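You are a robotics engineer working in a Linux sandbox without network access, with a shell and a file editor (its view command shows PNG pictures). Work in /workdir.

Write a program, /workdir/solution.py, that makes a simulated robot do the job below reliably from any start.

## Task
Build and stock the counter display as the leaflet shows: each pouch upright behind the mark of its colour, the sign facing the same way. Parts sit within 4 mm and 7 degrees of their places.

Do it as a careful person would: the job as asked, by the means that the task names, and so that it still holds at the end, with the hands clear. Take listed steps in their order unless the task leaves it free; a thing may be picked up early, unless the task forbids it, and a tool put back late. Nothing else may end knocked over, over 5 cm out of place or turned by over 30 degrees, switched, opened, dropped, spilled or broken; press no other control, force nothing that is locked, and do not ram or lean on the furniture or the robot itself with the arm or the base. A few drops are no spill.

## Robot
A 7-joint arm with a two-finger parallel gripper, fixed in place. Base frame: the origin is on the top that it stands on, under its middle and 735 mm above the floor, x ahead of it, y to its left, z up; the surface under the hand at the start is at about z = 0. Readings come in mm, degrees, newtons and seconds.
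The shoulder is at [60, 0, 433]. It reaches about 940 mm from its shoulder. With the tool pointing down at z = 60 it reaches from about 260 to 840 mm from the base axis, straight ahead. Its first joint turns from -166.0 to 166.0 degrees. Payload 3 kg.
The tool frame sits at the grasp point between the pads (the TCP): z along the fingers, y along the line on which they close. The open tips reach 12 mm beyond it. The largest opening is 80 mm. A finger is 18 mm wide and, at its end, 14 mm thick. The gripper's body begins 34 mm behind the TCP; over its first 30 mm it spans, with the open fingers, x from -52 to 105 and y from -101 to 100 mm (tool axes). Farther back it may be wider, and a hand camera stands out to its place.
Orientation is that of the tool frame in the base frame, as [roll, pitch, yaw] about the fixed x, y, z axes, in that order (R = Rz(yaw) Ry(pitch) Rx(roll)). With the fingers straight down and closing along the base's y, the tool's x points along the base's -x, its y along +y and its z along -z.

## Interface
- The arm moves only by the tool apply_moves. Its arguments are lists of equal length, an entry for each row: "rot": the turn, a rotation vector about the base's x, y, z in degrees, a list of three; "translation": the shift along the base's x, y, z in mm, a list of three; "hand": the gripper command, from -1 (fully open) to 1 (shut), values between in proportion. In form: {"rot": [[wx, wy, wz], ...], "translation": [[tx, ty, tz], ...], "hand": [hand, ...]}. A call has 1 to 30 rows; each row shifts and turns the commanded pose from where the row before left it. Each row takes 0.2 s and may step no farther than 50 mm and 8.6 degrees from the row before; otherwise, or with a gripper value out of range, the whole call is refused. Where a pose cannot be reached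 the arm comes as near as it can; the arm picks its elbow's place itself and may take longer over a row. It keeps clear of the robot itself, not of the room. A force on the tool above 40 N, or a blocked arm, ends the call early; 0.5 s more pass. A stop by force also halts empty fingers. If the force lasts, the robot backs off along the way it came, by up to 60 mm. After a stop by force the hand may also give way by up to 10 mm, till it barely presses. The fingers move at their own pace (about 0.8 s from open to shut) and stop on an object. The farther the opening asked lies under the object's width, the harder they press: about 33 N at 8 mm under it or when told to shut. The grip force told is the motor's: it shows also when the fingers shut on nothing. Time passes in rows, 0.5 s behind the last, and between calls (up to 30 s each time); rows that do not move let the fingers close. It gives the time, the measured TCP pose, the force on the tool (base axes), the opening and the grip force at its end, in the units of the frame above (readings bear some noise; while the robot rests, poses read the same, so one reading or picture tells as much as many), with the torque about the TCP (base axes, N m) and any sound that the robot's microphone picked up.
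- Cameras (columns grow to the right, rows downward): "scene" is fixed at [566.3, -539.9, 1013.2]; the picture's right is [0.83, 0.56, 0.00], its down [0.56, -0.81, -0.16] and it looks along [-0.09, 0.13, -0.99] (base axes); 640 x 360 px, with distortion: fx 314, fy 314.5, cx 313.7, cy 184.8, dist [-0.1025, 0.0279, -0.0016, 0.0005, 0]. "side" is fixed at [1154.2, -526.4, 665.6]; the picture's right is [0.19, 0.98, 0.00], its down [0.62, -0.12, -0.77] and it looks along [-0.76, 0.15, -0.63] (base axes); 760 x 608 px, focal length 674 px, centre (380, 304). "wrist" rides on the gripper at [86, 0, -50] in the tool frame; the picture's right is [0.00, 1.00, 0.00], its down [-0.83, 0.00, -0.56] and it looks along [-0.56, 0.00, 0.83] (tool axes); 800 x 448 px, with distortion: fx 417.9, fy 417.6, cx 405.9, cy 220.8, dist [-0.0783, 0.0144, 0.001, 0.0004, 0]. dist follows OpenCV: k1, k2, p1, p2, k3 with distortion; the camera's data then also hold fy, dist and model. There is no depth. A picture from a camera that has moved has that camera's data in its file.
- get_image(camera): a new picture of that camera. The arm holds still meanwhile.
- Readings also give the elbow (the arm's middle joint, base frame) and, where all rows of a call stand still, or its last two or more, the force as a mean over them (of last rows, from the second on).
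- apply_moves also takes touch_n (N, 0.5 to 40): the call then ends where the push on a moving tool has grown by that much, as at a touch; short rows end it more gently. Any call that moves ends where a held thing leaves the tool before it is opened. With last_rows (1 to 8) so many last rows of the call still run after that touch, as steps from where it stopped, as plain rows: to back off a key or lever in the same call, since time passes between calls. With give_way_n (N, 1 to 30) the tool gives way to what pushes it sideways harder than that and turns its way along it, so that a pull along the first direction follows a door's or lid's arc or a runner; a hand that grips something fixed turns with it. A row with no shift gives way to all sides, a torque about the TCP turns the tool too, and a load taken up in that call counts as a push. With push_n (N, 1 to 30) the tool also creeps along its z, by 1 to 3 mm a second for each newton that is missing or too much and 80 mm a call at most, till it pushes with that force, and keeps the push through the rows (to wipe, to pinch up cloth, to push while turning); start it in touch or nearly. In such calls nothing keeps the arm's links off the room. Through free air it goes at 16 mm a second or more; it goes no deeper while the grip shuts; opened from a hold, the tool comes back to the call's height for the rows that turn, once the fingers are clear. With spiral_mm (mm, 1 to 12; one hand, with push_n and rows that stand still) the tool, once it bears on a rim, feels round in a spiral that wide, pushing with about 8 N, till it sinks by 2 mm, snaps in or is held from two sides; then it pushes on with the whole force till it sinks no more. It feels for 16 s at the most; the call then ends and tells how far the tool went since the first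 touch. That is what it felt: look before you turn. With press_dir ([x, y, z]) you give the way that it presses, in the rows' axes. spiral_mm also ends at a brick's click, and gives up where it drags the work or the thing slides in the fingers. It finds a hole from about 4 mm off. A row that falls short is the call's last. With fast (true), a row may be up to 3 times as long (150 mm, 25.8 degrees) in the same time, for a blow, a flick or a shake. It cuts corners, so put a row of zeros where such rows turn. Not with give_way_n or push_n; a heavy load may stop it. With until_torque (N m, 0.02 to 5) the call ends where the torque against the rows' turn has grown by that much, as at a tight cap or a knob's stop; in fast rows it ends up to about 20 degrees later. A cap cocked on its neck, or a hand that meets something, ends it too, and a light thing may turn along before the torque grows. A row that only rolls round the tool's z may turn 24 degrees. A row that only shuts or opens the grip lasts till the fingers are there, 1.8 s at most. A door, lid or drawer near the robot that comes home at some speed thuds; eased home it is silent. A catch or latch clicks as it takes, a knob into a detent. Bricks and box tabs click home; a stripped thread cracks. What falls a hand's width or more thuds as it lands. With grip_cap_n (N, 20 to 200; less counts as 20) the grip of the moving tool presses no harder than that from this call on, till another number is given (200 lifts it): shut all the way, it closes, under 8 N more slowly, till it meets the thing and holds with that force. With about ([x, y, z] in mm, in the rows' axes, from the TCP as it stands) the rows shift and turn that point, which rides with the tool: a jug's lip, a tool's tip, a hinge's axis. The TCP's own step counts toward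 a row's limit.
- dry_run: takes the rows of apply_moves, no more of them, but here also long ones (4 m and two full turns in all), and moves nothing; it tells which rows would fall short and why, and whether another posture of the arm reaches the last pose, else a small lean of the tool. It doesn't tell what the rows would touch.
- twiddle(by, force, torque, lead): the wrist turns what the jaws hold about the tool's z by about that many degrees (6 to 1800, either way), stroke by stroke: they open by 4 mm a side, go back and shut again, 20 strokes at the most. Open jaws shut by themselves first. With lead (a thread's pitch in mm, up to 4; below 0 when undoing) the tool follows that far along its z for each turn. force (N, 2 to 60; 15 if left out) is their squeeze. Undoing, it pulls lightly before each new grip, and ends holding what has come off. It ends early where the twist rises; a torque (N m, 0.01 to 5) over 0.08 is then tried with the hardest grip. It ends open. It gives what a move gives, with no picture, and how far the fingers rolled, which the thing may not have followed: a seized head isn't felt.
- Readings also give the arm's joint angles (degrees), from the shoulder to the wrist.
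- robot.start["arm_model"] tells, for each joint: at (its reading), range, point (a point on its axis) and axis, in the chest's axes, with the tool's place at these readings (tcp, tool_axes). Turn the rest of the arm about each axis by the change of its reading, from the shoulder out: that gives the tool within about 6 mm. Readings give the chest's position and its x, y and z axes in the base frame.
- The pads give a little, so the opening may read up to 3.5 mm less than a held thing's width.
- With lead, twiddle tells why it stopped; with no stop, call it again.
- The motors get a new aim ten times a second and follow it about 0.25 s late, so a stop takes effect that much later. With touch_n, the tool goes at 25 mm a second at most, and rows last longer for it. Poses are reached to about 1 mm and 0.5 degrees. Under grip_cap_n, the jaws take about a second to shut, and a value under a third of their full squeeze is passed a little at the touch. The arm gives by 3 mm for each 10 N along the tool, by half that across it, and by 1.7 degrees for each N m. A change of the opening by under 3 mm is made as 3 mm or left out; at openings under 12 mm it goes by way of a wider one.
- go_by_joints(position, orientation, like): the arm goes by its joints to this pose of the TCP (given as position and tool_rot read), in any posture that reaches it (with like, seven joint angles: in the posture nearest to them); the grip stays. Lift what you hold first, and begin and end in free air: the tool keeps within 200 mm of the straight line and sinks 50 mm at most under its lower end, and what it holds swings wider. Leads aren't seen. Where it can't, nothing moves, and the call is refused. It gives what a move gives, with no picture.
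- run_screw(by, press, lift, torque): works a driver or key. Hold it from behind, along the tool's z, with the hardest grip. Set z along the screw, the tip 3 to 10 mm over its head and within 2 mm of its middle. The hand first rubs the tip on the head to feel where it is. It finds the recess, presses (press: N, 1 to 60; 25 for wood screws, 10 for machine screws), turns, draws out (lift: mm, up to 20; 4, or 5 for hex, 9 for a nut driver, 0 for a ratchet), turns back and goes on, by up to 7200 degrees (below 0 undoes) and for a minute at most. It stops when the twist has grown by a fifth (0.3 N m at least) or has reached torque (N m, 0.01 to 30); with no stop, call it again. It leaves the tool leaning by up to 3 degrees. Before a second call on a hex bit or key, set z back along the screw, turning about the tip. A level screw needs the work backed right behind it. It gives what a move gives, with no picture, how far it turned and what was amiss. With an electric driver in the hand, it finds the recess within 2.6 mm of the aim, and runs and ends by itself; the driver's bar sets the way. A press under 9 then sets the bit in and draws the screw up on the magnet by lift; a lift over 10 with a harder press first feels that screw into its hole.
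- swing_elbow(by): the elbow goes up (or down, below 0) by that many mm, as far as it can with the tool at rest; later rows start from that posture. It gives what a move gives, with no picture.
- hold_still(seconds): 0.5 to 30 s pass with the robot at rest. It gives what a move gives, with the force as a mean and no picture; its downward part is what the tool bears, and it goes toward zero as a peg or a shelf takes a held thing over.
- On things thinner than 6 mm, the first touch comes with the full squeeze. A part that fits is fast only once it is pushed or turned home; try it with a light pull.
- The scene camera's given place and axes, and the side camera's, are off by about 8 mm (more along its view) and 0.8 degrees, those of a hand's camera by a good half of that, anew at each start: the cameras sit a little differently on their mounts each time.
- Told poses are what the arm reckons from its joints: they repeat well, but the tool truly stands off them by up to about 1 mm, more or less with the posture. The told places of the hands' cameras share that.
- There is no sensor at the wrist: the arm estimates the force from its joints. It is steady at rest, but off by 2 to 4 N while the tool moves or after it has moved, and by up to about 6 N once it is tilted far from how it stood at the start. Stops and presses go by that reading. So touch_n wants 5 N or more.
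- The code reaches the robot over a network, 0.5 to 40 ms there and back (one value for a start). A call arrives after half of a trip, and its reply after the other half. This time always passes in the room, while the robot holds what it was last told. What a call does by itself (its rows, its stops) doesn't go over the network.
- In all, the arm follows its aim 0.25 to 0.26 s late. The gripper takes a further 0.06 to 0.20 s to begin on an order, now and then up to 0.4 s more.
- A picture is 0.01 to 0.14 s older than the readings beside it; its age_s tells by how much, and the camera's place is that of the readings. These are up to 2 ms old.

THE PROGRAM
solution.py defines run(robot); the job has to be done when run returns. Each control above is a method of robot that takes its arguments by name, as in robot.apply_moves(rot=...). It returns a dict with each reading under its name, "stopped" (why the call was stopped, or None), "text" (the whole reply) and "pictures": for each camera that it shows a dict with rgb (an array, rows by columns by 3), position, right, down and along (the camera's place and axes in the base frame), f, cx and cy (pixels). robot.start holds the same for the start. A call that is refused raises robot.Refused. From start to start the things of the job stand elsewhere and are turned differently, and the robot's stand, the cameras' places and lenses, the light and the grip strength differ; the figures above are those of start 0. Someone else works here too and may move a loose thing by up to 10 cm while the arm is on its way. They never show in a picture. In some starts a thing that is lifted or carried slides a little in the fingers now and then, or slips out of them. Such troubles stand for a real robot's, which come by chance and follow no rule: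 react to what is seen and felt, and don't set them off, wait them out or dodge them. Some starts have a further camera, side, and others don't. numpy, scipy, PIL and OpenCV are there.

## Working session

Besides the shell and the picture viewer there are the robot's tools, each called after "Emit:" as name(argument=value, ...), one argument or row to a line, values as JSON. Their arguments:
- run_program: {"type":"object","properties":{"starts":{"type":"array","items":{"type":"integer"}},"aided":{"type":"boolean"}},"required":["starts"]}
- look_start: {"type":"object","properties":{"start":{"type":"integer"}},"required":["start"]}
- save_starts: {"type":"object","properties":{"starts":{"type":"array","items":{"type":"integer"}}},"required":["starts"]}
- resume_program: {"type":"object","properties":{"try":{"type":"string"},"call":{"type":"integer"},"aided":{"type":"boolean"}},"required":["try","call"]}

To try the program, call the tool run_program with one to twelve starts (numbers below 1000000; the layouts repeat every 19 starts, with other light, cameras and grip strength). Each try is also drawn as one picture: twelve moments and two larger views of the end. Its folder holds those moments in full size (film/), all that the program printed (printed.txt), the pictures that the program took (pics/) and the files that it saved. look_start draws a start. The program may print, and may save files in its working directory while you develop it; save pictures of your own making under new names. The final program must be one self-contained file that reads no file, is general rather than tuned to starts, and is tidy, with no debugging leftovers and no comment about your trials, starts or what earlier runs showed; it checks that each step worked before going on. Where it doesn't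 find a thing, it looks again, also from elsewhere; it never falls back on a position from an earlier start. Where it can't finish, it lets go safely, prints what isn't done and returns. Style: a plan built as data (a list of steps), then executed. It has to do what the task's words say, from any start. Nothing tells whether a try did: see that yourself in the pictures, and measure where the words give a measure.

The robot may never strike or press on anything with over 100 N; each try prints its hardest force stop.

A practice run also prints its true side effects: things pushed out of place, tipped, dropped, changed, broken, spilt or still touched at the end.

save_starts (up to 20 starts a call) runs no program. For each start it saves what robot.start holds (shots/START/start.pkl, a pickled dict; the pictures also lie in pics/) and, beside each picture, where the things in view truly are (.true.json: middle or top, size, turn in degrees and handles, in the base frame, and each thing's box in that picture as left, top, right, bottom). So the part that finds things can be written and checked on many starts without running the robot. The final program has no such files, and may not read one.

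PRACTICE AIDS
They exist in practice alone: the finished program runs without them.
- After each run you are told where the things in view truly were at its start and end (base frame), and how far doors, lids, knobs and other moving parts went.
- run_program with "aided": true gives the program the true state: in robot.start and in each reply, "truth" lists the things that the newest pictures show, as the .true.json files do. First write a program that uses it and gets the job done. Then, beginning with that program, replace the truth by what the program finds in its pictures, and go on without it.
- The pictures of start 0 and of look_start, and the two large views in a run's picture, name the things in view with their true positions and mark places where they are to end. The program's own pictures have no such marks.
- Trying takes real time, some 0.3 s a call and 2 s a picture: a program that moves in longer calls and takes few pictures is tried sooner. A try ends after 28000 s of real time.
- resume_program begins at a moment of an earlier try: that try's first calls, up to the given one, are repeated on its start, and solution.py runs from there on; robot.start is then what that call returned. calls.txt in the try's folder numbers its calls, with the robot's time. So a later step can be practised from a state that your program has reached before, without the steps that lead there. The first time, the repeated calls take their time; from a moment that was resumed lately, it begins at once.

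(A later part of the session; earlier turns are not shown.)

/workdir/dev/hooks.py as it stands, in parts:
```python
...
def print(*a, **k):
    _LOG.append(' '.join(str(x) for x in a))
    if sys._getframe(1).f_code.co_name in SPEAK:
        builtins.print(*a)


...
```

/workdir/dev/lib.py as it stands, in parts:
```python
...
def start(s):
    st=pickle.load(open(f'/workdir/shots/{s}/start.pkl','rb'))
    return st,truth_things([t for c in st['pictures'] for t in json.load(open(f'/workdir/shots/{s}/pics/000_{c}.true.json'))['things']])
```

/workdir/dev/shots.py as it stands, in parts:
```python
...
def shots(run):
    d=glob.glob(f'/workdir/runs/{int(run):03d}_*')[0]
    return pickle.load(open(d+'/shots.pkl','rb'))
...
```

```bash
cd /workdir; cat src/25_kinds.py src/30_arm.py
```

```text
# ---------------------------------------------------------------- the kit and the plan

@dataclass(frozen=True, eq=False)
class Kind:
    name: str
    shape: Shape
    colours: tuple
    holds: tuple = ()           # places (x, y) on its upper edge where it may be held, the best first
    depth: float = 0.0          # how far under that edge the fingertips may go
    heading: float = 0.0        # of the hand, in the part's frame, for pads flat on its faces
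    reversible: bool = False    # it may go in either way round
    leans: tuple = (0,)         # it yields to pads that lean by so much
    hops: tuple = ()            # sideways offsets (x, y) to try when it won't go in
    free: float = 22.0          # the lift that frees it from its holder


def both_ways(*places, y=0):
    return ((0, y), *[(sign * x, y) for x in places for sign in (1, -1)])


NUDGES = ((0, 0), (0, 0), (2.5, 0.8), (-2.5, -0.8), (2.5, -0.8), (-2.5, 0.8), (5.5, 0), (-5.5, 0))
BASE = Kind('base', base_shape(), ('green', 'yellow', 'red'))
SIDE = Kind('side', side_shape(), ('card',), tuple((0, y) for y in (42, 34, 24, 12, 4)), 34, heading=90,
            hops=2 * both_ways(0.3, 0.1, 0.6) + both_ways(1, 1.5))
STEP = Kind('step block', step_shape(), ('blue',), both_ways(12, 24, 32, 38, y=16), 12, hops=NUDGES)
RAIL = Kind('rail', board_shape(36), ('pink',), both_ways(8, 16, 24, 34), 24, reversible=True, hops=NUDGES)
SIGN = Kind('sign', board_shape(68), ('yellow',), both_ways(8, 16, 24), 30, hops=NUDGES)
POUCH = Kind('pouch', pouch_shape(), BASE.colours, both_ways(6, 12), 11, reversible=True, leans=(0, 5, -5, 10, -10),
             hops=NUDGES)


@dataclass(frozen=True)
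class Step:
    name: str
    kind: Kind
    seat: tuple         # the middle of the part's foot, in the base's frame
    entry: float        # the height over the seat at which the part first comes between others
    mark: int = None    # the colour mark that a pouch stands behind
    drop: int = 0       # a part may be let go this far over its seat


PLAN = [
    Step('left side', SIDE, (-SIDE_X, 0, 10), 14),
    Step('right side', SIDE, (SIDE_X, 0, 10), 14),
    Step('step block', STEP, (0, 8, 16), 126),
    Step('front rail', RAIL, (0, -40, 30), 36),
    Step('middle rail', RAIL, (0, -8, 70), 36),
    Step('back rail', RAIL, (0, 24, 105.2), 36),
    *[Step(f'back {place} pouch', POUCH, (MARK_X[mark], 9, 64), 78, mark)
      for mark, place in enumerate(('left', 'middle', 'right'))],
    *[Step(f'front {place} pouch', POUCH, (MARK_X[mark], -25, 24), 82, mark, drop=7)
      for mark, place in enumerate(('left', 'middle', 'right'))],
    Step('sign', SIGN, (0, 40, 142), 36),
]


@dataclass(eq=False)
class Thing:
    kind: Kind
    pose: np.ndarray
    colour: str = None
    step: Step = None   # the step that has put it into the display

    @property
    def shape(self):
        return self.kind.shape

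    @property
    def middle(self):
        return apply(self.pose, self.shape.middle)


# ---------------------------------------------------------------- the arm

class Trouble(Exception):
    """Something went otherwise than planned; the step is begun anew."""


class Kinematics:
    """The arm's chain, for choosing postures with the elbow up and the joints off their stops."""

    def __init__(self, start):
        model = start['arm_model']
        axes, origin = np.array(start['chest axes'], float).T, np.array(start['chest position'], float)
        self.at = np.array(model['at'], float)
        self.low, self.high = np.array(model['range'], float).T
        self.points = np.array(model['point']) @ axes.T + origin
        self.axes = np.array([unit(axes @ axis) for axis in model['axis']])
        self.tool = pose(axes @ np.array(model['tool_axes']).T, axes @ model['tcp'] + origin)
        self.shoulder = self.points[0]

    def bearing(self, places):
        away = np.asarray(places)[..., :2] - self.shoulder[:2]
        return np.degrees(np.arctan2(away[..., 1], away[..., 0]))

    def forward(self, joints):
        """Tool poses, and each joint's point and axis, for rows of joint angles."""
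        chain = np.tile(np.eye(4), (len(joints), 1, 1))
        points, axes = [], []
        for point, axis, angle in zip(self.points, self.axes, np.radians(joints - self.at).T):
            points.append(chain[:, :3, :3] @ point + chain[:, :3, 3])
            axes.append(chain[:, :3, :3] @ axis)
            twist = np.zeros((4, 4))
            twist[:3, :3], twist[:3, 3] = np.cross(np.eye(3), axis), np.cross(point, axis)
            chain = chain @ (np.eye(4) + np.multiply.outer(np.sin(angle), twist)
                             + np.multiply.outer(1 - np.cos(angle), twist @ twist))
        return chain @ self.tool, np.stack(points, 1), np.stack(axes, 1)

    def solve(self, poses, seeds=None):
        """Joint angles for each tool pose, and how strained each posture is (inf if out of reach)."""
        poses = np.asarray(poses)
        if seeds is not None:
            return self.descend(poses, np.array(seeds, float))
        bearing = self.bearing(poses[:, :3, 3])
        heading = np.degrees(np.arctan2(poses[:, 1, 1], poses[:, 0, 1])) - 90
        middle = (self.low[6] + self.high[6]) / 2
        seeds = np.tile([0., 25, 0, 115, 0, 40, 0], (len(poses), 1))
        seeds[:, 0], seeds[:, 6] = bearing, middle + wrap(bearing - heading - middle)
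        joints, strain = self.descend(poses, seeds.copy())
        hard = np.flatnonzero((strain > 5) & (joints[:, 3] > 100))
        for swing in (-30, 30) if len(hard) else ():
            other, other_strain = self.descend(poses[hard], seeds[hard] + [-swing, 0, swing, 0, 0, 0, 0])
            better = other_strain < strain[hard]
            joints[hard[better]], strain[hard[better]] = other[better], other_strain[better]
        return joints, strain

    def descend(self, poses, joints):
        upright = np.array([0, 0, 1, 0, 0, 0, 0])
        margin = np.array([12, 12, 12, 6, 12, 8, 14])
        for count in range(28):
            tools, points, axes = self.forward(joints)
            turn = Rotation.from_matrix(poses[:, :3, :3] @ tools[:, :3, :3].transpose(0, 2, 1)).as_rotvec()
            error = np.hstack([poses[:, :3, 3] - tools[:, :3, 3], 300 * turn])
            jacobian = np.radians(np.concatenate([np.cross(axes, tools[:, None, :3, 3] - points), 300 * axes], 2))
            over = joints - np.clip(joints, self.low + margin, self.high - margin)
            ease = 0.01 if count < 23 else 0.0
            damping = 0.02 + ease * (60 * (over != 0) + upright)
            normal = jacobian @ jacobian.transpose(0, 2, 1) + damping[:, :, None] * np.eye(7)
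            pull = (jacobian @ error[:, :, None])[:, :, 0] - ease * (60 * over + upright * joints)
            step = np.linalg.solve(normal, pull[:, :, None])[:, :, 0]
            joints += step * np.minimum(1, 20 / (np.abs(step).max(1, keepdims=True) + 1e-9))
        slack = np.minimum(joints - self.low, self.high - joints)
        out = np.radians(self.bearing(poses[:, :3, 3]))
        elbow = points[:, 3] - self.shoulder
        aside = np.abs(elbow[:, 1] * np.cos(out) - elbow[:, 0] * np.sin(out))
        behind = np.maximum(0, -elbow[:, 0] * np.cos(out) - elbow[:, 1] * np.sin(out))
        strain = (aside / 80) ** 2 + (behind / 70) ** 2 + (np.maximum(0, 55 - joints[:, 3]) / 10) ** 2
        strain += 6 * (np.maximum(0, 1 - slack / (2 * margin)) ** 2).sum(1)
        reached = (np.linalg.norm(error, axis=1) < 0.5) & (slack.min(1) > 1.5) & (joints[:, 3] > 32)
        return joints, np.where(reached & (aside < 160) & (behind < 130), strain, np.inf)


def between(start, end, share):
    turn = Rotation.from_matrix(end[:3, :3] @ start[:3, :3].T).as_rotvec() * share
    return pose(Rotation.from_rotvec(turn).as_matrix() @ start[:3, :3], start[:3, 3] + share * (end - start)[:3, 3])


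def gap(start, end):
    """The distance and the angle between two poses."""
    step = difference(start, end)
    return np.linalg.norm(step[:3]), np.linalg.norm(step[3:])


class Arm:
    """The robot's controls, with the commanded pose (aim) and the measured one (tool) kept up to date."""

    def __init__(self, robot):
        self.robot = robot
        self.kinematics = Kinematics(robot.start)
        self.note(robot.start)
        self.aim = self.tool
        self.asked_opening = min(self.opening, 80.0)
        self.told_mount = inv(self.tool) @ View(robot.start['pictures']['wrist']).told
        self.mount = np.eye(4)

    def note(self, reading):
        self.reading = reading
        self.tool = pose(Rotation.from_euler('xyz', reading['tool_rot'], degrees=True).as_matrix(), reading['position'])
        self.joints = np.array(reading['joint angles'], float)
        self.opening = reading['opening']
        if reading['stopped']:
            self.aim = self.tool
        return reading['stopped']

    def glide(self, *goals, pace=30.0, **options):
        """Straight moves through the goals at pace mm a row.  Returns why they were stopped, or None."""
        rows = []
        for goal in goals:
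            length, angle = gap(self.aim, goal)
            count = max(1, math.ceil(length / pace), math.ceil(angle / min(8.0, pace / 2)))
            turn = Rotation.from_matrix(goal[:3, :3] @ self.aim[:3, :3].T).as_rotvec(degrees=True)
            rows += [((turn / count).tolist(), ((goal - self.aim)[:3, 3] / count).tolist())] * count
            self.aim = goal
        for first in range(0, len(rows), 30):
            turns, shifts = map(list, zip(*rows[first:first + 30]))
            hand = [1 - self.asked_opening / 40] * len(turns)
            if self.note(self.robot.apply_moves(rot=turns, translation=shifts, hand=hand, **options)):
                return self.reading['stopped']
        return None

    def swing(self, goal, joints):
        """A move by joints to a chosen posture.  Returns why it was stopped or refused, or None."""
        angles = Rotation.from_matrix(goal[:3, :3]).as_euler('xyz', degrees=True)
        try:
            reading = self.robot.go_by_joints(position=goal[:3, 3].tolist(), orientation=angles.tolist(),
                                              like=joints.tolist())
        except self.robot.Refused as refusal:
            return str(refusal)
        self.aim = goal
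        return self.note(reading)

    def trim(self, goal, lead=(0, 0, 0), within=0.5):
        """Brings a point in the tool's frame to its place at the goal; the joints stick too much for a finer turn."""
        for _ in range(4):
            miss = apply(goal, lead) - apply(self.tool, lead)
            if gap(self.tool, goal)[1] > 0.6:
                stopped = self.glide(goal @ inv(self.tool) @ self.aim)
            elif np.linalg.norm(miss * (1, 1, 0.6)) > within:
                stopped = self.glide(shift(*0.8 * miss) @ self.aim)
            else:
                return
            if stopped:
                return

    def grip(self, opening):
        self.asked_opening = float(opening)
        return self.glide(self.aim)

    def rest(self, seconds=0.5):
        self.note(self.robot.hold_still(seconds=seconds))

    def look(self):
        """A picture from the hand camera, taken at rest."""
        self.rest()
        view = View(self.robot.get_image(camera='wrist')['pictures']['wrist'])
        view.eye = view.told @ self.mount
        view.tool, view.opening = view.told @ inv(self.told_mount), self.opening
        return view

    def overview(self):
        return View(self.robot.get_image(camera='scene')['pictures']['scene'])
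```

```bash
cd /workdir; cat src/40_planner.py src/60_job.py
```

```text
# ---------------------------------------------------------------- grasps and paths

PALM = palm_shape()
STAND = Shape([box((-225, 155), (-135, 225), (70, 102)), box((-70, 135), (-80, 80), (100, 520))])


def cloud_of(things):
    """Points all over the things and the robot's own stand."""
    return np.vstack([STAND.skin[STAND.skin[:, 0] > -80]] + [apply(thing.pose, thing.shape.skin) for thing in things])


def clearance(shape, place, cloud, enough):
    """The least distance of a shape from the cloud and the table top, up to enough."""
    low, high = shape.corners.min(0) - enough, shape.corners.max(0) + enough
    corners = apply(place, box(*zip(low, high)))
    cloud = cloud[((cloud > corners.min(0)) & (cloud < corners.max(0))).all(1)]
    local = apply(inv(place), cloud)
    local = local[((local > low) & (local < high)).all(1)]
    return min(enough, apply(place, shape.corners)[:, 2].min(), shape.distance(local).min(initial=enough))


def cramp(room):
    """The cost of having little clearance."""
    return max(0, 6 - room) / 2 + 4 * max(0, 2 - room)


class Hand:
    """The room taken by the hand, with its fingers at some opening, and by the thing that it holds."""

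    def __init__(self, opening=AJAR, load=None, grip=None):
        self.solids = [(PALM, np.eye(4)), (finger_shape(round(opening)), np.eye(4))]
        if load is not None:
            self.solids.append((load.shape, inv(grip)))

    def room(self, tool, cloud, enough=12.0):
        return min(clearance(shape, tool @ place, cloud, enough) for shape, place in self.solids)

    def lowest(self, tool):
        return min(apply(tool @ place, shape.corners)[:, 2].min() for shape, place in self.solids)


@dataclass
class Grasp:
    grip: np.ndarray            # the tool in the part's frame, once it is held
    lean: float = 0.0           # how the pads lean against the part as they shut
    cost: float = 0.0
    seat: np.ndarray = None     # the part in the base's frame as it is let go

    def pick(self, place):
        return place @ self.grip @ spin(x=self.lean)


@lru_cache(maxsize=None)
def grasps_of(kind):
    """The ways to hold a part from above, with the pads well on it and the palm clear of it."""
    pad = np.array([(x, 0, z) for x in np.linspace(-8, 8, 5) for z in np.linspace(-7, 11.5, 12)])
    skin, grasps = kind.shape.skin, []
    for (rank, hold), flip, pitch in product(enumerate(kind.holds), (0, 180), PITCHES):
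        column = apply(shift(*hold) @ spin(z=kind.heading), box((-5, 5), (0,), np.arange(30, 170, 0.5)))
        top = column[kind.shape.distance(column) < 0.01, 2].max()
        turn = hand_turn(kind.heading + flip, pitch)
        tip = apply(turn, box((-9, 9), (0,), (12,)))[:, 2].min()
        for lift in np.arange(0, kind.depth - 7, 3):
            grip = shift(*hold, top - kind.depth + lift - tip) @ turn
            covered = (kind.shape.distance(apply(grip, pad)) < 0.01).mean()
            if covered > 0.33 and PALM.distance(apply(inv(grip), skin)).min() > 4:
                cost = (pitch / 17) ** 2 + 0.08 * rank + 4 * (1 - covered) + 0.06 * lift
                grasps += [Grasp(grip, lean, cost + (lean / 5) ** 2) for lean in kind.leans]
    return sorted(grasps, key=lambda grasp: grasp.cost)


class Planner:
    def __init__(self, kinematics):
        self.kinematics = kinematics

    @staticmethod
    def seatings(grasp, step, base, cloud):
        """The ways to set a part that is held so into its seat with the hand clear of the display."""
        hand = Hand(AJAR - 4)
        for turn in (0, 180) if step.kind.reversible else (0,):
            seat = shift(*step.seat) @ spin(z=turn)
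            room = hand.room(base @ shift(z=step.drop) @ seat @ grasp.grip, cloud)
            if room > 1.5:
                drop = next(drop for drop in range(step.drop + 1) if drop == step.drop
                            or hand.room(base @ shift(z=drop) @ seat @ grasp.grip, cloud) > 1.5)
                yield replace(grasp, seat=shift(z=drop) @ seat, cost=grasp.cost + 0.1 * drop + cramp(room))

    def best_seating(self, grasps, step, base, cloud):
        grasps = [seating for grasp in grasps for seating in self.seatings(grasp, step, base, cloud)]
        if not grasps:
            return None
        seated = np.array([base @ grasp.seat @ grasp.grip for grasp in grasps])
        joints, strain = self.kinematics.solve(seated)
        strain = np.maximum(strain, self.kinematics.solve(shift(z=step.entry + 25) @ seated, joints)[1])
        best = min((replace(grasp, cost=grasp.cost + extra) for grasp, extra in zip(grasps, strain)),
                   key=lambda grasp: grasp.cost)
        return best if np.isfinite(best.cost) else None

    def choose(self, thing, step, base, others):
        """The best grasp that serves both to take a part and to seat it, or None."""
        cloud, hand = cloud_of(others), Hand()
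        grasps = grasps_of(thing.kind)
        picks = np.array([grasp.pick(thing.pose) for grasp in grasps])
        joints, strain = self.kinematics.solve(picks)
        fit = np.flatnonzero(np.isfinite(strain))
        if len(fit):
            freed = self.kinematics.solve(shift(z=thing.kind.free) @ picks[fit], joints[fit])[1]
            strain[fit] = np.maximum(strain[fit], freed)
        ranked = sorted((grasp.cost + strain[i], i) for i, grasp in enumerate(grasps) if np.isfinite(strain[i]))
        best = None
        for first in range(0, min(len(ranked), 600), 20):
            if best and ranked[first][0] > best.cost - 1:
                break
            rooms = [(hand.room(picks[i], cloud), cost, i) for cost, i in ranked[first:first + 20]]
            batch = [replace(grasps[i], cost=cost + cramp(room)) for room, cost, i in rooms if room > 0.5]
            found = self.best_seating(batch, step, base, cloud)
            if found and (not best or found.cost < best.cost):
                best = found
        return best

    def climb(self, tool, joints, hand, cloud, height):
        """Poses and postures from a pose upward till all that the hand bears is over a height."""
        path = [(tool, joints)]
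        changes = list(product((0, 25, -25), (0, 7, -7)))
        while hand.lowest(tool) < height - 1 and len(path) < 14:
            rise = min(45, height - hand.lowest(tool) + 3)
            outward = spin(z=self.kinematics.bearing(tool[:3, 3]))
            options = [shift(*tool[:3, 3]) @ outward @ shift(x=out, z=rise) @ spin(y=lean) @ outward.T
                       @ pose(tool[:3, :3], 0) for out, lean in changes]
            postures, strain = self.kinematics.solve(options, [joints] * len(options))
            costs = np.minimum(strain, 1e3) + [abs(out) / 40 + abs(lean) / 9 for out, lean in changes]
            best = next(i for i in np.argsort(costs)
                        if i == 0 or min(hand.room(between(tool, options[i], share), cloud) for share in (0.5, 1)) > 8)
            tool, joints = options[best], postures[best]
            path.append((tool, joints))
        return path

    def straight(self, start, goal, joints, hand, cloud):
        """Whether a short straight move keeps the arm at ease and the hand clear."""
        length, angle = gap(start, goal)
        if length > 260 or angle > 50:
            return False
        path = [between(start, goal, share) for share in np.linspace(0, 1, 3 + int(length / 20 + angle / 8))]
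        strain = self.kinematics.solve(path, [joints] * len(path))[1]
        rooms = [hand.room(tool, cloud, 20) for tool in path]
        return np.isfinite(strain[1:]).all() and min(rooms) > min(rooms[0], rooms[-1]) - 1

    def vantages(self, target, distance, headings, mount, hand, cloud, count=1):
        """Tool poses that show a point from far apart; the first headings are preferred."""
        tools, costs = [], []
        for (rank, heading), pitch, stretch in product(enumerate(headings), (-8, -20, 4, 16, -32, 28), (1, 1.2, 1.45)):
            turn = hand_turn(heading, pitch)
            tools.append(shift(*target - apply(turn @ mount, distance * stretch * unit((0, -0.12, 1)))) @ turn)
            costs.append(0.1 * rank + ((pitch + 8) / 20) ** 2 + 6 * (stretch - 1))
        tools = np.array(tools)
        costs = costs + self.kinematics.solve(tools)[1]
        chosen = []
        while len(chosen) < count and np.isfinite(costs.min()):
            tool = tools[costs.argmin()]
            costs[costs.argmin()] = np.inf
            if hand.room(tool, cloud, 30) >= 30:
                chosen.append(tool)
                sights = (tools @ mount)[:, :3, 2]
                costs += 6 * np.exp(-(np.linalg.norm(sights - (tool @ mount)[:3, 2], axis=1) / 0.45) ** 2)
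        return chosen


# ---------------------------------------------------------------- the job

ALL_ROUND = tuple(range(0, 360, 30))
STILL = (1.5, 1.5, 0.6, 0.3, 0.3, 0.7)
FIRM = (0.6, 0.8, 0.6, 0.5, 0.4, 0.4)
SLID = (3, 0.8, 6, 0.6, 4, 0.5)


def heading_of(tool):
    return yaw_of(tool @ spin(z=90)) - 90


def misplacement(shape, place, goal):
    """How far a shape's corners lie from where they should: sideways and in height."""
    away = apply(place, shape.corners) - apply(goal, shape.corners)
    return np.linalg.norm(away[:, :2], axis=1).max(), np.abs(away[:, 2]).max()


class Job:
    def __init__(self, robot):
        self.arm = Arm(robot)
        self.planner = Planner(self.arm.kinematics)
        self.things = []    # all that is known to stand about, the base included
        self.base = None
        self.held = None
        self.grip = None    # the tool in the frame of the held thing, as last seen
        self.taken = None   # the same, as it was taken or after it last slid

    # -- moving

    def hand(self):
        return Hand(self.arm.asked_opening if self.held is None else 6, self.held, self.grip)

    def cruise(self):
        return max([178] + [apply(thing.pose, thing.shape.corners)[:, 2].max() for thing in self.things]) + 55

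    def move(self, *goals, **options):
        stopped = self.arm.glide(*goals, **options)
        if stopped:
            raise Trouble(f'a move was stopped: {stopped}')

    def travel(self, goal):
        """To a pose in free air: straight if that is easy, else up, over by the joints, and down."""
        arm, hand, cloud = self.arm, self.hand(), cloud_of(self.things)
        if self.planner.straight(arm.aim, goal, arm.joints, hand, cloud):
            return self.move(goal)
        up = self.planner.climb(arm.aim, arm.joints, hand, cloud, self.cruise())
        down = self.planner.climb(goal, arm.kinematics.solve([goal])[0][0], hand, cloud, self.cruise())[::-1]
        self.move(*[tool for tool, _ in up[1:]])
        stopped = arm.swing(*down[0])
        if stopped:
            raise Trouble(f'a swing was stopped: {stopped}')
        self.move(*[tool for tool, _ in down[1:]])

    # -- looking

    def look_at(self, target, distance, headings=ALL_ROUND, count=1):
        tools = self.planner.vantages(target, distance, headings, self.arm.told_mount, self.hand(),
                                      cloud_of(self.things), count)
        bearing = self.arm.kinematics.bearing(target)
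        views = []
        for tool in sorted(tools, key=lambda tool: wrap(bearing - heading_of(tool) + 45)):
            self.travel(tool)
            views.append(self.arm.look())
        return views

    def others(self, thing):
        return [other for other in self.things if other is not thing]

    def fit(self, thing, views, doubt=STILL):
        others = self.others(thing)
        if self.held is not None:
            others.append(replace(self.held, pose=views[-1].tool @ inv(self.grip)))
        return fit_edges(views, thing.shape, thing.pose, doubt, others)

    def measure_grip(self, view):
        """Where the held part sits between the pads."""
        place = view.tool @ inv(self.taken)
        firm, slid = (fit_edges([view], self.held.shape, place, doubt, self.things, self.taken) for doubt in (FIRM, SLID))
        fit = slid if slid.support > firm.support + 0.12 else firm
        if not fit.good(0.0, 0):
            raise Trouble(f'the {self.held.kind.name} is not in the hand as it was')
        self.grip = inv(fit.pose) @ view.tool
        if fit is slid:
            self.taken = self.grip

    def measure_display(self, views, needed=True):
        fit = self.fit(self.base, views)
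        if fit.good(0.6, 40):
            self.move_display(fit.pose)
        elif needed or fit.count > 80:
            raise Trouble('the display is not where it was')

    def move_display(self, place):
        change = place @ inv(self.base.pose)
        for thing in self.things:
            if thing.step or thing is self.base:
                thing.pose = change @ thing.pose

    # -- the parts of a step

    def select(self, step):
        """The part for a step and the grasp for it.  The back row gets the pouches that are harder to take."""
        loose = [thing for thing in self.things if thing.kind is step.kind and not thing.step
                 and (step.mark is None or thing.colour == self.marks[step.mark])]
        options = [(self.planner.choose(thing, step, self.base.pose, self.others(thing)), thing) for thing in loose]
        options = [option for option in options if option[0]]
        if not options:
            raise Trouble(f'no {step.kind.name} can be taken')
        return (max if step.kind is POUCH else min)(options, key=lambda option: option[0].cost)

    def take(self, thing, grasp):
        arm = self.arm
        if abs(arm.asked_opening - AJAR) > 1:
            arm.grip(AJAR)
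        heading = heading_of(grasp.pick(thing.pose))
        views = self.look_at(thing.middle, 150 + thing.shape.radius, heading + np.array([30, -30, 50, -50, 75, -75]))
        for above in (thing.kind.depth + 18, None):
            fit = self.fit(thing, views)
            if not fit.good(0.4):
                raise Trouble(f'the {thing.kind.name} is not where it was')
            thing.pose = fit.pose
            if above:
                self.travel(shift(z=above) @ grasp.pick(thing.pose))
                views.append(arm.look())
        goal = grasp.pick(thing.pose)
        self.move(shift(z=thing.kind.depth + 4) @ goal)
        self.move(goal, pace=4, touch_n=TOUCH)
        arm.trim(goal)
        arm.grip(0)
        arm.rest()
        self.things.remove(thing)
        self.held, self.grip, self.taken = thing, grasp.grip, grasp.grip
        self.move(shift(z=thing.kind.free) @ arm.aim, pace=5)
        self.measure_grip(arm.look())

    def tool_for(self, place):
        """The tool's pose with the held part at a pose in the base's frame."""
        return self.base.pose @ place @ self.grip

    def sight(self, aside=False):
        """Measures the held part and the display in one picture.  Returns the part's pose in the base's frame."""
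        view = self.arm.look()
        self.measure_grip(view)
        self.measure_display([view], needed=aside)
        return inv(self.base.pose) @ view.tool @ inv(self.grip)

    def feel(self, *places, touch=TOUCH):
        """Moves the held part slowly through poses in the base's frame.  False if it meets something."""
        lag = self.arm.aim @ inv(self.arm.tool)
        return not self.arm.glide(*[lag @ self.tool_for(place) for place in places], pace=2, touch_n=touch)

    def hover(self, place, lead, within):
        self.move(self.tool_for(place), pace=6)
        self.arm.trim(self.tool_for(place), apply(inv(self.grip), lead), within)

    def slot_in(self, seat, entry, hop):
        """A side has next to no play, so its back corner goes in first and is drawn to the slot's end."""
        corner = (0, 53, 0)

        def tilted(y, z, tilt, x=0.0):
            return shift(x, y, entry + z) @ seat @ shift(*corner) @ spin(x=-tilt) @ inv(shift(*corner))

        for offset in (hop[0], hop[0] / 2):
            self.hover(tilted(-2.5, 2, 4, offset), corner, 0.25)
            if self.feel(tilted(-2.5, -4.5, 4, offset)):
                self.feel(tilted(1, -4.5, 4), tilted(1.3, -4.5, 1), tilted(0.8, -7, 0), tilted(0.3, -entry - 2, 0),
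                          touch=TOUCH + 2)
                return

    def set_in(self, step, seat, height, hop):
        self.hover(shift(*hop, height) @ seat, (0, 0, 0), 0.5)
        end = shift(*np.clip(hop, -1, 1), 0.3 if step.kind is POUCH else -1.5) @ seat
        self.feel(*[shift(*hop, height - 10) @ seat] * (height > 14), end)

    def seat(self, step, grasp):
        part, seat = self.held, grasp.seat
        aside = shift(y=-85) if step.kind is STEP else np.eye(4)
        self.travel(self.tool_for(aside @ shift(z=205 - step.seat[2]) @ seat))
        self.sight(aside=True)
        self.move(self.tool_for(aside @ shift(z=step.entry + 16) @ seat))
        self.move(self.tool_for(aside @ shift(z=step.entry + 6) @ seat), pace=4, touch_n=TOUCH)
        self.sight()
        height = step.entry + 4
        for hop in step.kind.hops:
            if step.kind is SIDE:
                self.slot_in(seat, step.entry, hop)
            else:
                self.set_in(step, seat, height, hop)
            place = self.sight()
            print('   hop', hop, difference(seat, place))
            short = misplacement(part.shape, place, seat)[1]
            if short < 4:
                part.pose, part.step = self.base.pose @ place, step
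                return
            height = step.entry + 3 if step.kind is SIDE else short + 4
            self.move(shift(z=max(0, seat[2, 3] + height - place[2, 3])) @ self.arm.aim, pace=6)
        raise Trouble(f'the {step.name} will not go in')

    def release(self):
        arm, part = self.arm, self.held
        arm.grip(AJAR)
        self.things.append(part)
        self.held = None
        self.move(shift(z=part.kind.depth + 12) @ arm.aim, pace=10)
        return part

    def inspect(self, part):
        heading = heading_of(self.arm.aim)
        views = self.look_at(part.middle, 270, heading + np.array([30, -30, 50, -50, 75, -75]))
        self.measure_display(views)
        part.pose = self.base.pose @ shift(*part.step.seat) @ spin(z=180 * round(yaw_of(inv(self.base.pose) @ part.pose) / 180))
        fit = self.fit(part, views, (1.5, 1.5, 1.5, 1.5, 1, 1))
        print(part.step.name, 'off by', difference(part.pose, fit.pose).round(1), round(fit.support, 2), round(fit.count))
        part.pose = fit.pose

    def run(self):
        self.survey()
        for step in PLAN:
            grasp, thing = self.select(step)
            self.take(thing, grasp)
            self.seat(step, grasp)
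            self.inspect(self.release())


def run(robot):
    Job(robot).run()
```

```bash
cd /workdir; for f in dev/build.sh dev/conf.py dev/hooks.py dev/aided.py dev/shots.py dev/lib.py; do echo "#### $f"; cat $f; done
```

```text
#### dev/build.sh
#!/bin/bash
# usage: build.sh [final | extra dev files...]
cd /workdir
if [ "$1" = final ]; then cat src/*.py > solution.py; else
{ cat src/*.py; cat dev/conf.py dev/hooks.py; for f in "$@"; do cat dev/$f.py; done; } > solution.py; fi
python3 -m py_compile solution.py && wc -l solution.py
#### dev/conf.py

VERBOSE = False
LOGFITS = ('fit', 'measure_grip')
TRACED = ('select', 'take', 'seat', 'release', 'inspect')
SPEAK = ('run', 'inspect')
#### dev/hooks.py


# ================================================================ development hooks
import pickle, time, sys, traceback
np.set_printoptions(precision=2, suppress=True, linewidth=170)
SHOTS, TRUTH, CTX = [], {}, {}
import builtins
_LOG = []


def print(*a, **k):
    _LOG.append(' '.join(str(x) for x in a))
    if sys._getframe(1).f_code.co_name in SPEAK:
        builtins.print(*a)


_KINDS = {'display base': BASE, 'display side': SIDE, 'blue step block': STEP, 'pink rail': RAIL, 'yellow sign board': SIGN, 'chilli pouch': POUCH, 'lime pouch': POUCH, 'cheese pouch': POUCH}
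_COL = {'chilli pouch': 'red', 'lime pouch': 'green', 'cheese pouch': 'yellow'}


class Spy:
    def __init__(self, robot):
        self._r, self.start, self.Refused, self.n = robot, robot.start, robot.Refused, 0

    def __getattr__(self, name):
        def call(**k):
            self.n += 1
            r = getattr(self._r, name)(**k)
            if name == 'get_image':
                CTX['pic'] = r['pictures'][k['camera']]
                CTX['truth'] = r.get('truth')
            elif name != 'hold_still' and (r.get('stopped') or 'ound' in r['text'] or 'short' in r['text'] or VERBOSE):
                print(f"  [{self.n}] {name} t={r['time']} p={r['position']} F={r['wrist_force']} o={r['opening']} j={np.round(r['joint angles']).astype(int).tolist()} stop={str(r['stopped'])[:60]}",
                      [l for l in r['text'].split('\n') if 'ound' in l or 'short' in l])
            return r
        return call


def _keep(view, cam):
    job = CTX['job']
    pic = dict(CTX['pic']); pic['rgb'] = cv2.imencode('.jpg', np.ascontiguousarray(pic['rgb'][..., ::-1]), [cv2.IMWRITE_JPEG_QUALITY, 97, cv2.IMWRITE_JPEG_SAMPLING_FACTOR, cv2.IMWRITE_JPEG_SAMPLING_FACTOR_444])[1]
    stack = [f.name for f in traceback.extract_stack() if f.name not in ('look', '_look', '_keep', 'wrapped', '_overview', '<listcomp>')][-3:]
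    SHOTS.append(dict(pic=pic, cam=cam, call=job.arm.robot.n, tool=view.tool, opening=view.opening, mount=job.arm.mount, stack=stack, truth=CTX['truth'],
                      things=[(t.kind.name, t.pose, t.colour, t.step and t.step.name) for t in job.things],
                      held=job.held and (job.held.kind.name, job.grip, job.held.colour)))
    view.number = len(SHOTS) - 1
    return view


_look0, _over0, _fit0 = Arm.look, Arm.overview, fit_edges
Arm.look = lambda self: _keep(_look0(self), 'wrist')
Arm.overview = lambda self: _keep(_over0(self), 'scene')


def fit_edges(views, shape, place, doubt, others=(), pivot=None):
    f = _fit0(views, shape, place, doubt, others, pivot)
    who = sys._getframe(1).f_code.co_name.replace('<genexpr>', 'measure_grip')
    if who in LOGFITS:
        piv = shift(*shape.middle) if pivot is None else pivot
        name = [k.name for k in _KINDS.values() if k.shape is shape]
        print(f"    fit {who} {name[:1]} v{[getattr(v, 'number', -1) for v in views]} d={difference(place @ piv, f.pose @ piv)} s={f.support:.2f} n={f.count:.0f} sd={f.spread}")
    return f


def _traced(name):
    f = getattr(Job, name)

    def wrapped(self, *a, **k):
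        t = time.process_time()
        print(f"[{self.arm.robot.n}] t={self.arm.reading['time']} {name}", *[x.name for x in a if isinstance(x, Step)])
        r = f(self, *a, **k)
        if name == 'select':
            g = r[0]; print('    grasp', g.grip[:3, 3], 'z', g.grip[:3, 2], 'x', g.grip[:3, 0], 'lean', g.lean, 'cost %.1f' % g.cost, 'at', r[1].pose[:3, 3], 'seat', g.seat[:3, 3], 'cpu %.1f' % (time.process_time() - t))
        return r
    setattr(Job, name, wrapped)


for _n in TRACED:
    _traced(_n)


def run(robot):
    t = time.process_time()
    job = CTX['job'] = Job(Spy(robot))
    try:
        job.run()
    except Exception:
        print(traceback.format_exc()[-250:])
    print('END calls', job.arm.robot.n, 'pics', len(SHOTS), 'time', job.arm.reading['time'], 'cpu %.0f' % (time.process_time() - t))
    open('log.txt', 'w').write('\n'.join(_LOG) + '\n')
    pickle.dump(SHOTS, open('shots.pkl', 'wb'))
#### dev/aided.py


def _truth_things(L):
    D = {(t['name'], tuple(t['centre'])): t for t in L if t['name'] in _KINDS}
    return [Thing(_KINDS[t['name']], shift(*t['centre'][:2], t['foot_top_z'][0]) @ spin(z=t['yaw']), _COL.get(t['name'])) for t in D.values()]


def _survey(self):
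    arm = self.arm
    T = _truth_things(arm.robot.start['truth'])
    self.move(shift(z=max(0, 350 - arm.aim[2, 3])) @ arm.aim)
    arm.overview()
    self.base = [t for t in T if t.kind is BASE][0]
    self.things = [self.base]
    views = self.look_at(self.base.middle, 480, count=2)
    arm.overview()
    views = self.look_at(self.base.middle, 310, count=6)
    arm.mount, self.base.pose, quality = calibrate(views, BASE.shape, self.base.pose, arm.mount)
    print('mount', difference(np.eye(4), arm.mount), 'quality', quality, 'base', difference(np.eye(4), self.base.pose))
    self.marks = BASE.colours
    self.things = T
    for kinds in ((SIDE, RAIL, SIGN), (STEP, POUCH)):
        G = [t for t in T if t.kind in kinds]
        views = self.look_at(np.mean([t.middle for t in G], 0), 400, count=3)
        for t in G:
            t.pose = self.fit(t, views, (2, 2, 1, .3, .3, 1.5)).pose


Job.survey = _survey
#### dev/shots.py
"""python3 dev/shots.py RUN cols scale overlay(0/1) n n n ... -> /tmp/v.png"""
import sys; sys.path.insert(0,'/workdir/dev')
from lib import *
BYNAME={k.name:k for k in KINDS.values()}
def shots(run):
    d=glob.glob(f'/workdir/runs/{int(run):03d}_*')[0]
    return pickle.load(open(d+'/shots.pkl','rb'))
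def view_of(s,mount=None):
    p=dict(s['pic']); p['rgb']=np.ascontiguousarray(cv2.imdecode(p['rgb'],1)[...,::-1]); v=View(p)
    v.tool,v.opening=s['tool'],s['opening']
    if s['cam']=='wrist': v.eye=v.told@(s['mount'] if mount is None else mount)
    return v
def things_of(s):
    return [Thing(BYNAME[n],p,c,st and [x for x in PLAN if x.name==st][0]) for n,p,c,st in s['things']]
def held_of(s):
    return s['held'] and Thing(BYNAME[s['held'][0]],s['tool']@inv(s['held'][1]),s['held'][2])
def tile(ims,cols):
    h=max(i.shape[0] for i in ims); w=max(i.shape[1] for i in ims)
    ims=[np.pad(i,((0,h-i.shape[0]),(0,w-i.shape[1]),(0,0))) for i in ims]
    while len(ims)%cols: ims.append(ims[0]*0)
    return np.vstack([np.hstack(ims[i:i+cols]) for i in range(0,len(ims),cols)])
if __name__=='__main__':
    S=shots(sys.argv[1]); cols=int(sys.argv[2]); sc=float(sys.argv[3]); ims=[]
    if len(sys.argv)==5:
        for i,s in enumerate(S): print(i,s['call'],s['cam'],s['stack'],s['held'] and s['held'][0])
        sys.exit()
    for n in map(int,sys.argv[5:]):
        s=S[n]; v=view_of(s); im=cv2.resize(np.ascontiguousarray(v.rgb[...,::-1]),None,fx=sc,fy=sc,interpolation=cv2.INTER_CUBIC if sc>1 else cv2.INTER_AREA)
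        if sys.argv[4]=='1':
            T=things_of(s)+([held_of(s)] if s['held'] else [])
            for t in T: im=draw(v,[(t.shape,t.pose)],im,sc,[o for o in T if o is not t])
        cv2.putText(im,str(n),(4,18),0,.6,(255,255,255),2); ims.append(im)
    cv2.imwrite('/tmp/v.png',tile(ims,cols))
#### dev/lib.py
import glob,sys,pickle,time,json,types
_src=''.join(open(f).read() for f in sorted(glob.glob('/workdir/src/*.py')))
open('/tmp/_sol.py','w').write(_src)
exec(compile(_src,'/tmp/_sol.py','exec'))
np.set_printoptions(precision=2,suppress=True,linewidth=170)
from show import mont, load
def draw(view,items,im=None,s=2,others=()):
    if im is None: im=cv2.resize(np.ascontiguousarray(view.rgb[...,::-1]),None,fx=s,fy=s,interpolation=cv2.INTER_CUBIC)
    for shape,place in items:
        sc,_=probe([view],shape,place,others,5)
        if not sc: continue
        for p,f,w in zip(sc[0].pixels,sc[0].found(),sc[0].weights):
            cv2.circle(im,tuple(np.round(((p+.5)*s-.5)*16).astype(int)),20,((0,255,0) if w==1 else (255,255,0)) if f else (0,0,255),-1,cv2.LINE_AA,4)
    return im
def mkview(p,o,mount=None):
    v=View(p)
    if o.get('position') is not None:
        v.tool=pose(Rotation.from_euler('xyz',o['tool_rot'],degrees=True).as_matrix(),o['position']); v.opening=o['opening']
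    if mount is not None: v.eye=v.told@mount
    return v
NS=types.SimpleNamespace
KINDS={'display base':BASE,'display side':SIDE,'blue step block':STEP,'pink rail':RAIL,'yellow sign board':SIGN,'chilli pouch':POUCH,'lime pouch':POUCH,'cheese pouch':POUCH}
COL={'chilli pouch':'red','lime pouch':'green','cheese pouch':'yellow'}
def truth_things(L):
    D={(t['name'],tuple(t['centre'])):t for t in L if t['name'] in KINDS}
    return [Thing(KINDS[t['name']],shift(*t['centre'][:2],t['foot_top_z'][0])@spin(z=t['yaw']),COL.get(t['name'])) for t in D.values()]
def start(s):
    st=pickle.load(open(f'/workdir/shots/{s}/start.pkl','rb'))
    return st,truth_things([t for c in st['pictures'] for t in json.load(open(f'/workdir/shots/{s}/pics/000_{c}.true.json'))['things']])
```

```bash
cd /workdir; python3 dev/shots.py 10 3 1 0 | head -80; python3 - <<'E'
import sys; sys.path.insert(0,'dev')
from shots import *
S=shots(10)
st,_=start(4)
print(st.keys()); print({k:v for k,v in st['pictures']['wrist'].items() if k!='rgb'})
for i in (1,2,5,20,40): print({k:v for k,v in S[i]['pic'].items() if k!='rgb'})
E
head -c 1500 runs/010_start4/calls.txt; ls runs/010_start4 runs/010_start4/pics | head -30
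```

```text
0 2 scene ['run', '_survey', '<lambda>'] None
1 5 wrist ['_survey', 'look_at', '<lambda>'] None
2 8 wrist ['_survey', 'look_at', '<lambda>'] None
3 9 scene ['run', '_survey', '<lambda>'] None
4 13 wrist ['_survey', 'look_at', '<lambda>'] None
5 18 wrist ['_survey', 'look_at', '<lambda>'] None
6 21 wrist ['_survey', 'look_at', '<lambda>'] None
7 24 wrist ['_survey', 'look_at', '<lambda>'] None
8 29 wrist ['_survey', 'look_at', '<lambda>'] None
9 34 wrist ['_survey', 'look_at', '<lambda>'] None
10 38 wrist ['_survey', 'look_at', '<lambda>'] None
11 41 wrist ['_survey', 'look_at', '<lambda>'] None
12 44 wrist ['_survey', 'look_at', '<lambda>'] None
13 47 wrist ['_survey', 'look_at', '<lambda>'] None
14 50 wrist ['_survey', 'look_at', '<lambda>'] None
15 53 wrist ['_survey', 'look_at', '<lambda>'] None
16 57 wrist ['take', 'look_at', '<lambda>'] None
17 60 wrist ['run', 'take', '<lambda>'] None
18 67 wrist ['run', 'take', '<lambda>'] side
19 72 wrist ['seat', 'sight', '<lambda>'] side
20 76 wrist ['seat', 'sight', '<lambda>'] side
21 91 wrist ['seat', 'sight', '<lambda>'] side
22 96 wrist ['inspect', 'look_at', '<lambda>'] None
23 99 wrist ['take', 'look_at', '<lambda>'] None
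24 102 wrist ['run', 'take', '<lambda>'] None
25 109 wrist ['run', 'take', '<lambda>'] side
26 114 wrist ['seat', 'sight', '<lambda>'] side
27 118 wrist ['seat', 'sight', '<lambda>'] side
28 127 wrist ['seat', 'sight', '<lambda>'] side
29 132 wrist ['inspect', 'look_at', '<lambda>'] None
30 136 wrist ['take', 'look_at', '<lambda>'] None
31 139 wrist ['run', 'take', '<lambda>'] None
32 146 wrist ['run', 'take', '<lambda>'] step block
33 151 wrist ['seat', 'sight', '<lambda>'] step block
34 155 wrist ['seat', 'sight', '<lambda>'] step block
35 162 wrist ['seat', 'sight', '<lambda>'] step block
36 167 wrist ['inspect', 'look_at', '<lambda>'] None
37 172 wrist ['take', 'look_at', '<lambda>'] None
38 175 wrist ['run', 'take', '<lambda>'] None
39 182 wrist ['run', 'take', '<lambda>'] rail
40 187 wrist ['seat', 'sight', '<lambda>'] rail
41 191 wrist ['seat', 'sight', '<lambda>'] rail
42 195 wrist ['seat', 'sight', '<lambda>'] rail
43 200 wrist ['inspect', 'look_at', '<lambda>'] None
44 205 wrist ['take', 'look_at', '<lambda>'] None
45 208 wrist ['run', 'take', '<lambda>'] None
46 215 wrist ['run', 'take', '<lambda>'] rail
47 220 wrist ['seat', 'sight', '<lambda>'] rail
48 224 wrist ['seat', 'sight', '<lambda>'] rail
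49 228 wrist ['seat', 'sight', '<lambda>'] rail
50 233 wrist ['inspect', 'look_at', '<lambda>'] None
51 237 wrist ['take', 'look_at', '<lambda>'] None
52 240 wrist ['run', 'take', '<lambda>'] None
53 247 wrist ['run', 'take', '<lambda>'] rail
54 252 wrist ['seat', 'sight', '<lambda>'] rail
55 256 wrist ['seat', 'sight', '<lambda>'] rail
56 260 wrist ['seat', 'sight', '<lambda>'] rail
57 265 wrist ['inspect', 'look_at', '<lambda>'] None
58 269 wrist ['take', 'look_at', '<lambda>'] None
59 272 wrist ['run', 'take', '<lambda>'] None
60 279 wrist ['run', 'take', '<lambda>'] pouch
61 284 wrist ['seat', 'sight', '<lambda>'] pouch
62 288 wrist ['seat', 'sight', '<lambda>'] pouch
63 296 wrist ['seat', 'sight', '<lambda>'] pouch
64 301 wrist ['inspect', 'look_at', '<lambda>'] None
65 305 wrist ['take', 'look_at', '<lambda>'] None
66 308 wrist ['run', 'take', '<lambda>'] None
67 315 wrist ['run', 'take', '<lambda>'] pouch
68 320 wrist ['seat', 'sight', '<lambda>'] pouch
dict_keys(['stopped', 'text', 'time', 'position', 'tool_rot', 'wrist_force', 'torque', 'opening', 'grip_force', 'joint angles', 'elbow', 'chest position', 'chest axes', 'pictures', 'arm_model'])
{'position': array([ 63.3, 522.6, 366. ]), 'right': array([ 0.,  1., -0.]), 'down': array([ 0.83, -0.  ,  0.56]), 'along': array([ 0.56, -0.  , -0.83]), 'f': 417.9, 'cx': 405.9, 'cy': 220.8, 'fy': 417.6, 'dist': array([-0.08,  0.01,  0.  ,  0.  ,  0.  ]), 'model': 'radial', 'age_s': 0.043}
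{'position': array([537. , 295.1, 464.9]), 'right': array([-0.5 , -0.86, -0.  ]), 'down': array([-0.78,  0.45,  0.44]), 'along': array([-0.38,  0.22, -0.9 ]), 'f': 417.9, 'cx': 405.9, 'cy': 220.8, 'fy': 417.6, 'dist': array([-0.08,  0.01,  0.  ,  0.  ,  0.  ]), 'model': 'radial', 'age_s': 0.041}
{'position': array([242.3, 373.1, 465.1]), 'right': array([ 0.,  1., -0.]), 'down': array([ 0.9 , -0.  ,  0.44]), 'along': array([ 0.44, -0.  , -0.9 ]), 'f': 417.9, 'cx': 405.9, 'cy': 220.8, 'fy': 417.6, 'dist': array([-0.08,  0.01,  0.  ,  0.  ,  0.  ]), 'model': 'radial', 'age_s': 0.051}
{'position': array([611.6, 374.5, 238.1]), 'right': array([-0., -1., -0.]), 'down': array([-0.64, -0.  ,  0.77]), 'along': array([-0.77,  0.  , -0.64]), 'f': 417.9, 'cx': 405.9, 'cy': 220.8, 'fy': 417.6, 'dist': array([-0.08,  0.01,  0.  ,  0.  ,  0.  ]), 'model': 'radial', 'age_s': 0.025}
{'position': array([285.1, 262.2, 225.4]), 'right': array([-0.13,  0.99,  0.  ]), 'down': array([0.82, 0.11, 0.57]), 'along': array([ 0.56,  0.08, -0.82]), 'f': 417.9, 'cx': 405.9, 'cy': 220.8, 'fy': 417.6, 'dist': array([-0.08,  0.01,  0.  ,  0.  ,  0.  ]), 'model': 'radial', 'age_s': 0.054}
{'position': array([450.3, 302.1, 291.8]), 'right': array([-0.99, -0.14,  0.01]), 'down': array([-0.12,  0.89,  0.44]), 'along': array([-0.07,  0.43, -0.9 ]), 'f': 417.9, 'cx': 405.9, 'cy': 220.8, 'fy': 417.6, 'dist': array([-0.08,  0.01,  0.  ,  0.  ,  0.  ]), 'model': 'radial', 'age_s': 0.028}
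1 1.0 s apply_moves
2 1.0 s get_image
3 6.3 s go_by_joints
4 7.3 s hold_still
5 7.3 s get_image
6 11.7 s go_by_joints
7 12.7 s hold_still
8 12.7 s get_image
9 12.8 s get_image
10 19.4 s go_by_joints
11 20.1 s apply_moves
12 21.1 s hold_still
13 21.2 s get_image
14 22.1 s apply_moves
15 23.8 s go_by_joints
16 24.7 s apply_moves
17 25.8 s hold_still
18 25.8 s get_image
19 27.5 s apply_moves
20 28.5 s hold_still
21 28.6 s get_image
22 30.2 s apply_moves
23 31.2 s hold_still
24 31.2 s get_image
25 32.3 s apply_moves
26 35.3 s go_by_joints
27 36.0 s apply_moves
28 37.0 s hold_still
29 37.1 s get_image
30 37.9 s apply_moves
31 40.0 s go_by_joints
32 40.8 s apply_moves
33 41.8 s hold_still
34 41.8 s get_image
35 45.0 s apply_moves
36 49.4 s go_by_joints
37 50.5 s hold_still
38 50.5 s get_image
39 53.2 s go_by_joints
40 54.2 s hold_still
41 54.3 s get_image
42 56.7 s go_by_joints
43 57.7 s hold_still
44 57.7 s get_image
45 65.0 s go_by_joints
46 66.0 s hold_still
47 66.0 s get_image
48 68.9 s go_by_joints
49 70.0 s hold_still
50 70.0 s get_image
51 74.9 s go_by_joints
52 76.0 s hold_still
53 76.0 s get_image
54 80.4 s apply_moves
55 85.3 s go_by_joints
56 86.3 s hold_still
57 86.3 s get_image
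58 87.8 s apply_moves
59 88.9 s hold_still
60 88.9 s get_image
61 89.9 s apply_moves
62 92.5 s apply_moves
63 93.4 s apply_moves
64 94.4 s hold_still
65 96.0 s apply_moves
66 97.0 s hold_still
67 97.0 s get_image
68 99.8 s apply_moves
69 102.9 s go_by_joints
70 103.9 s apply_moves
71 104.9 s holruns/010_start4:
calls.txt
film
film.png
log.txt
pics
printed.txt
shots.pkl
solution.py

runs/010_start4/pics:
000_scene.json
000_scene.png
000_side.json
000_side.png
000_wrist.json
000_wrist.png
002_scene.json
002_scene.png
006_wrist.json
006_wrist.png
010_wrist.json
010_wrist.png
011_scene.json
011_scene.png
016_wrist.json
016_wrist.png
022_wrist.json
022_wrist.png
025_wrist.json
```

```bash
cd /workdir; python3 dev/shots.py 10 3 0.8 0 0 1 2 3 10 11 12 13 14 15 4 5
```

```text
(no output)
```

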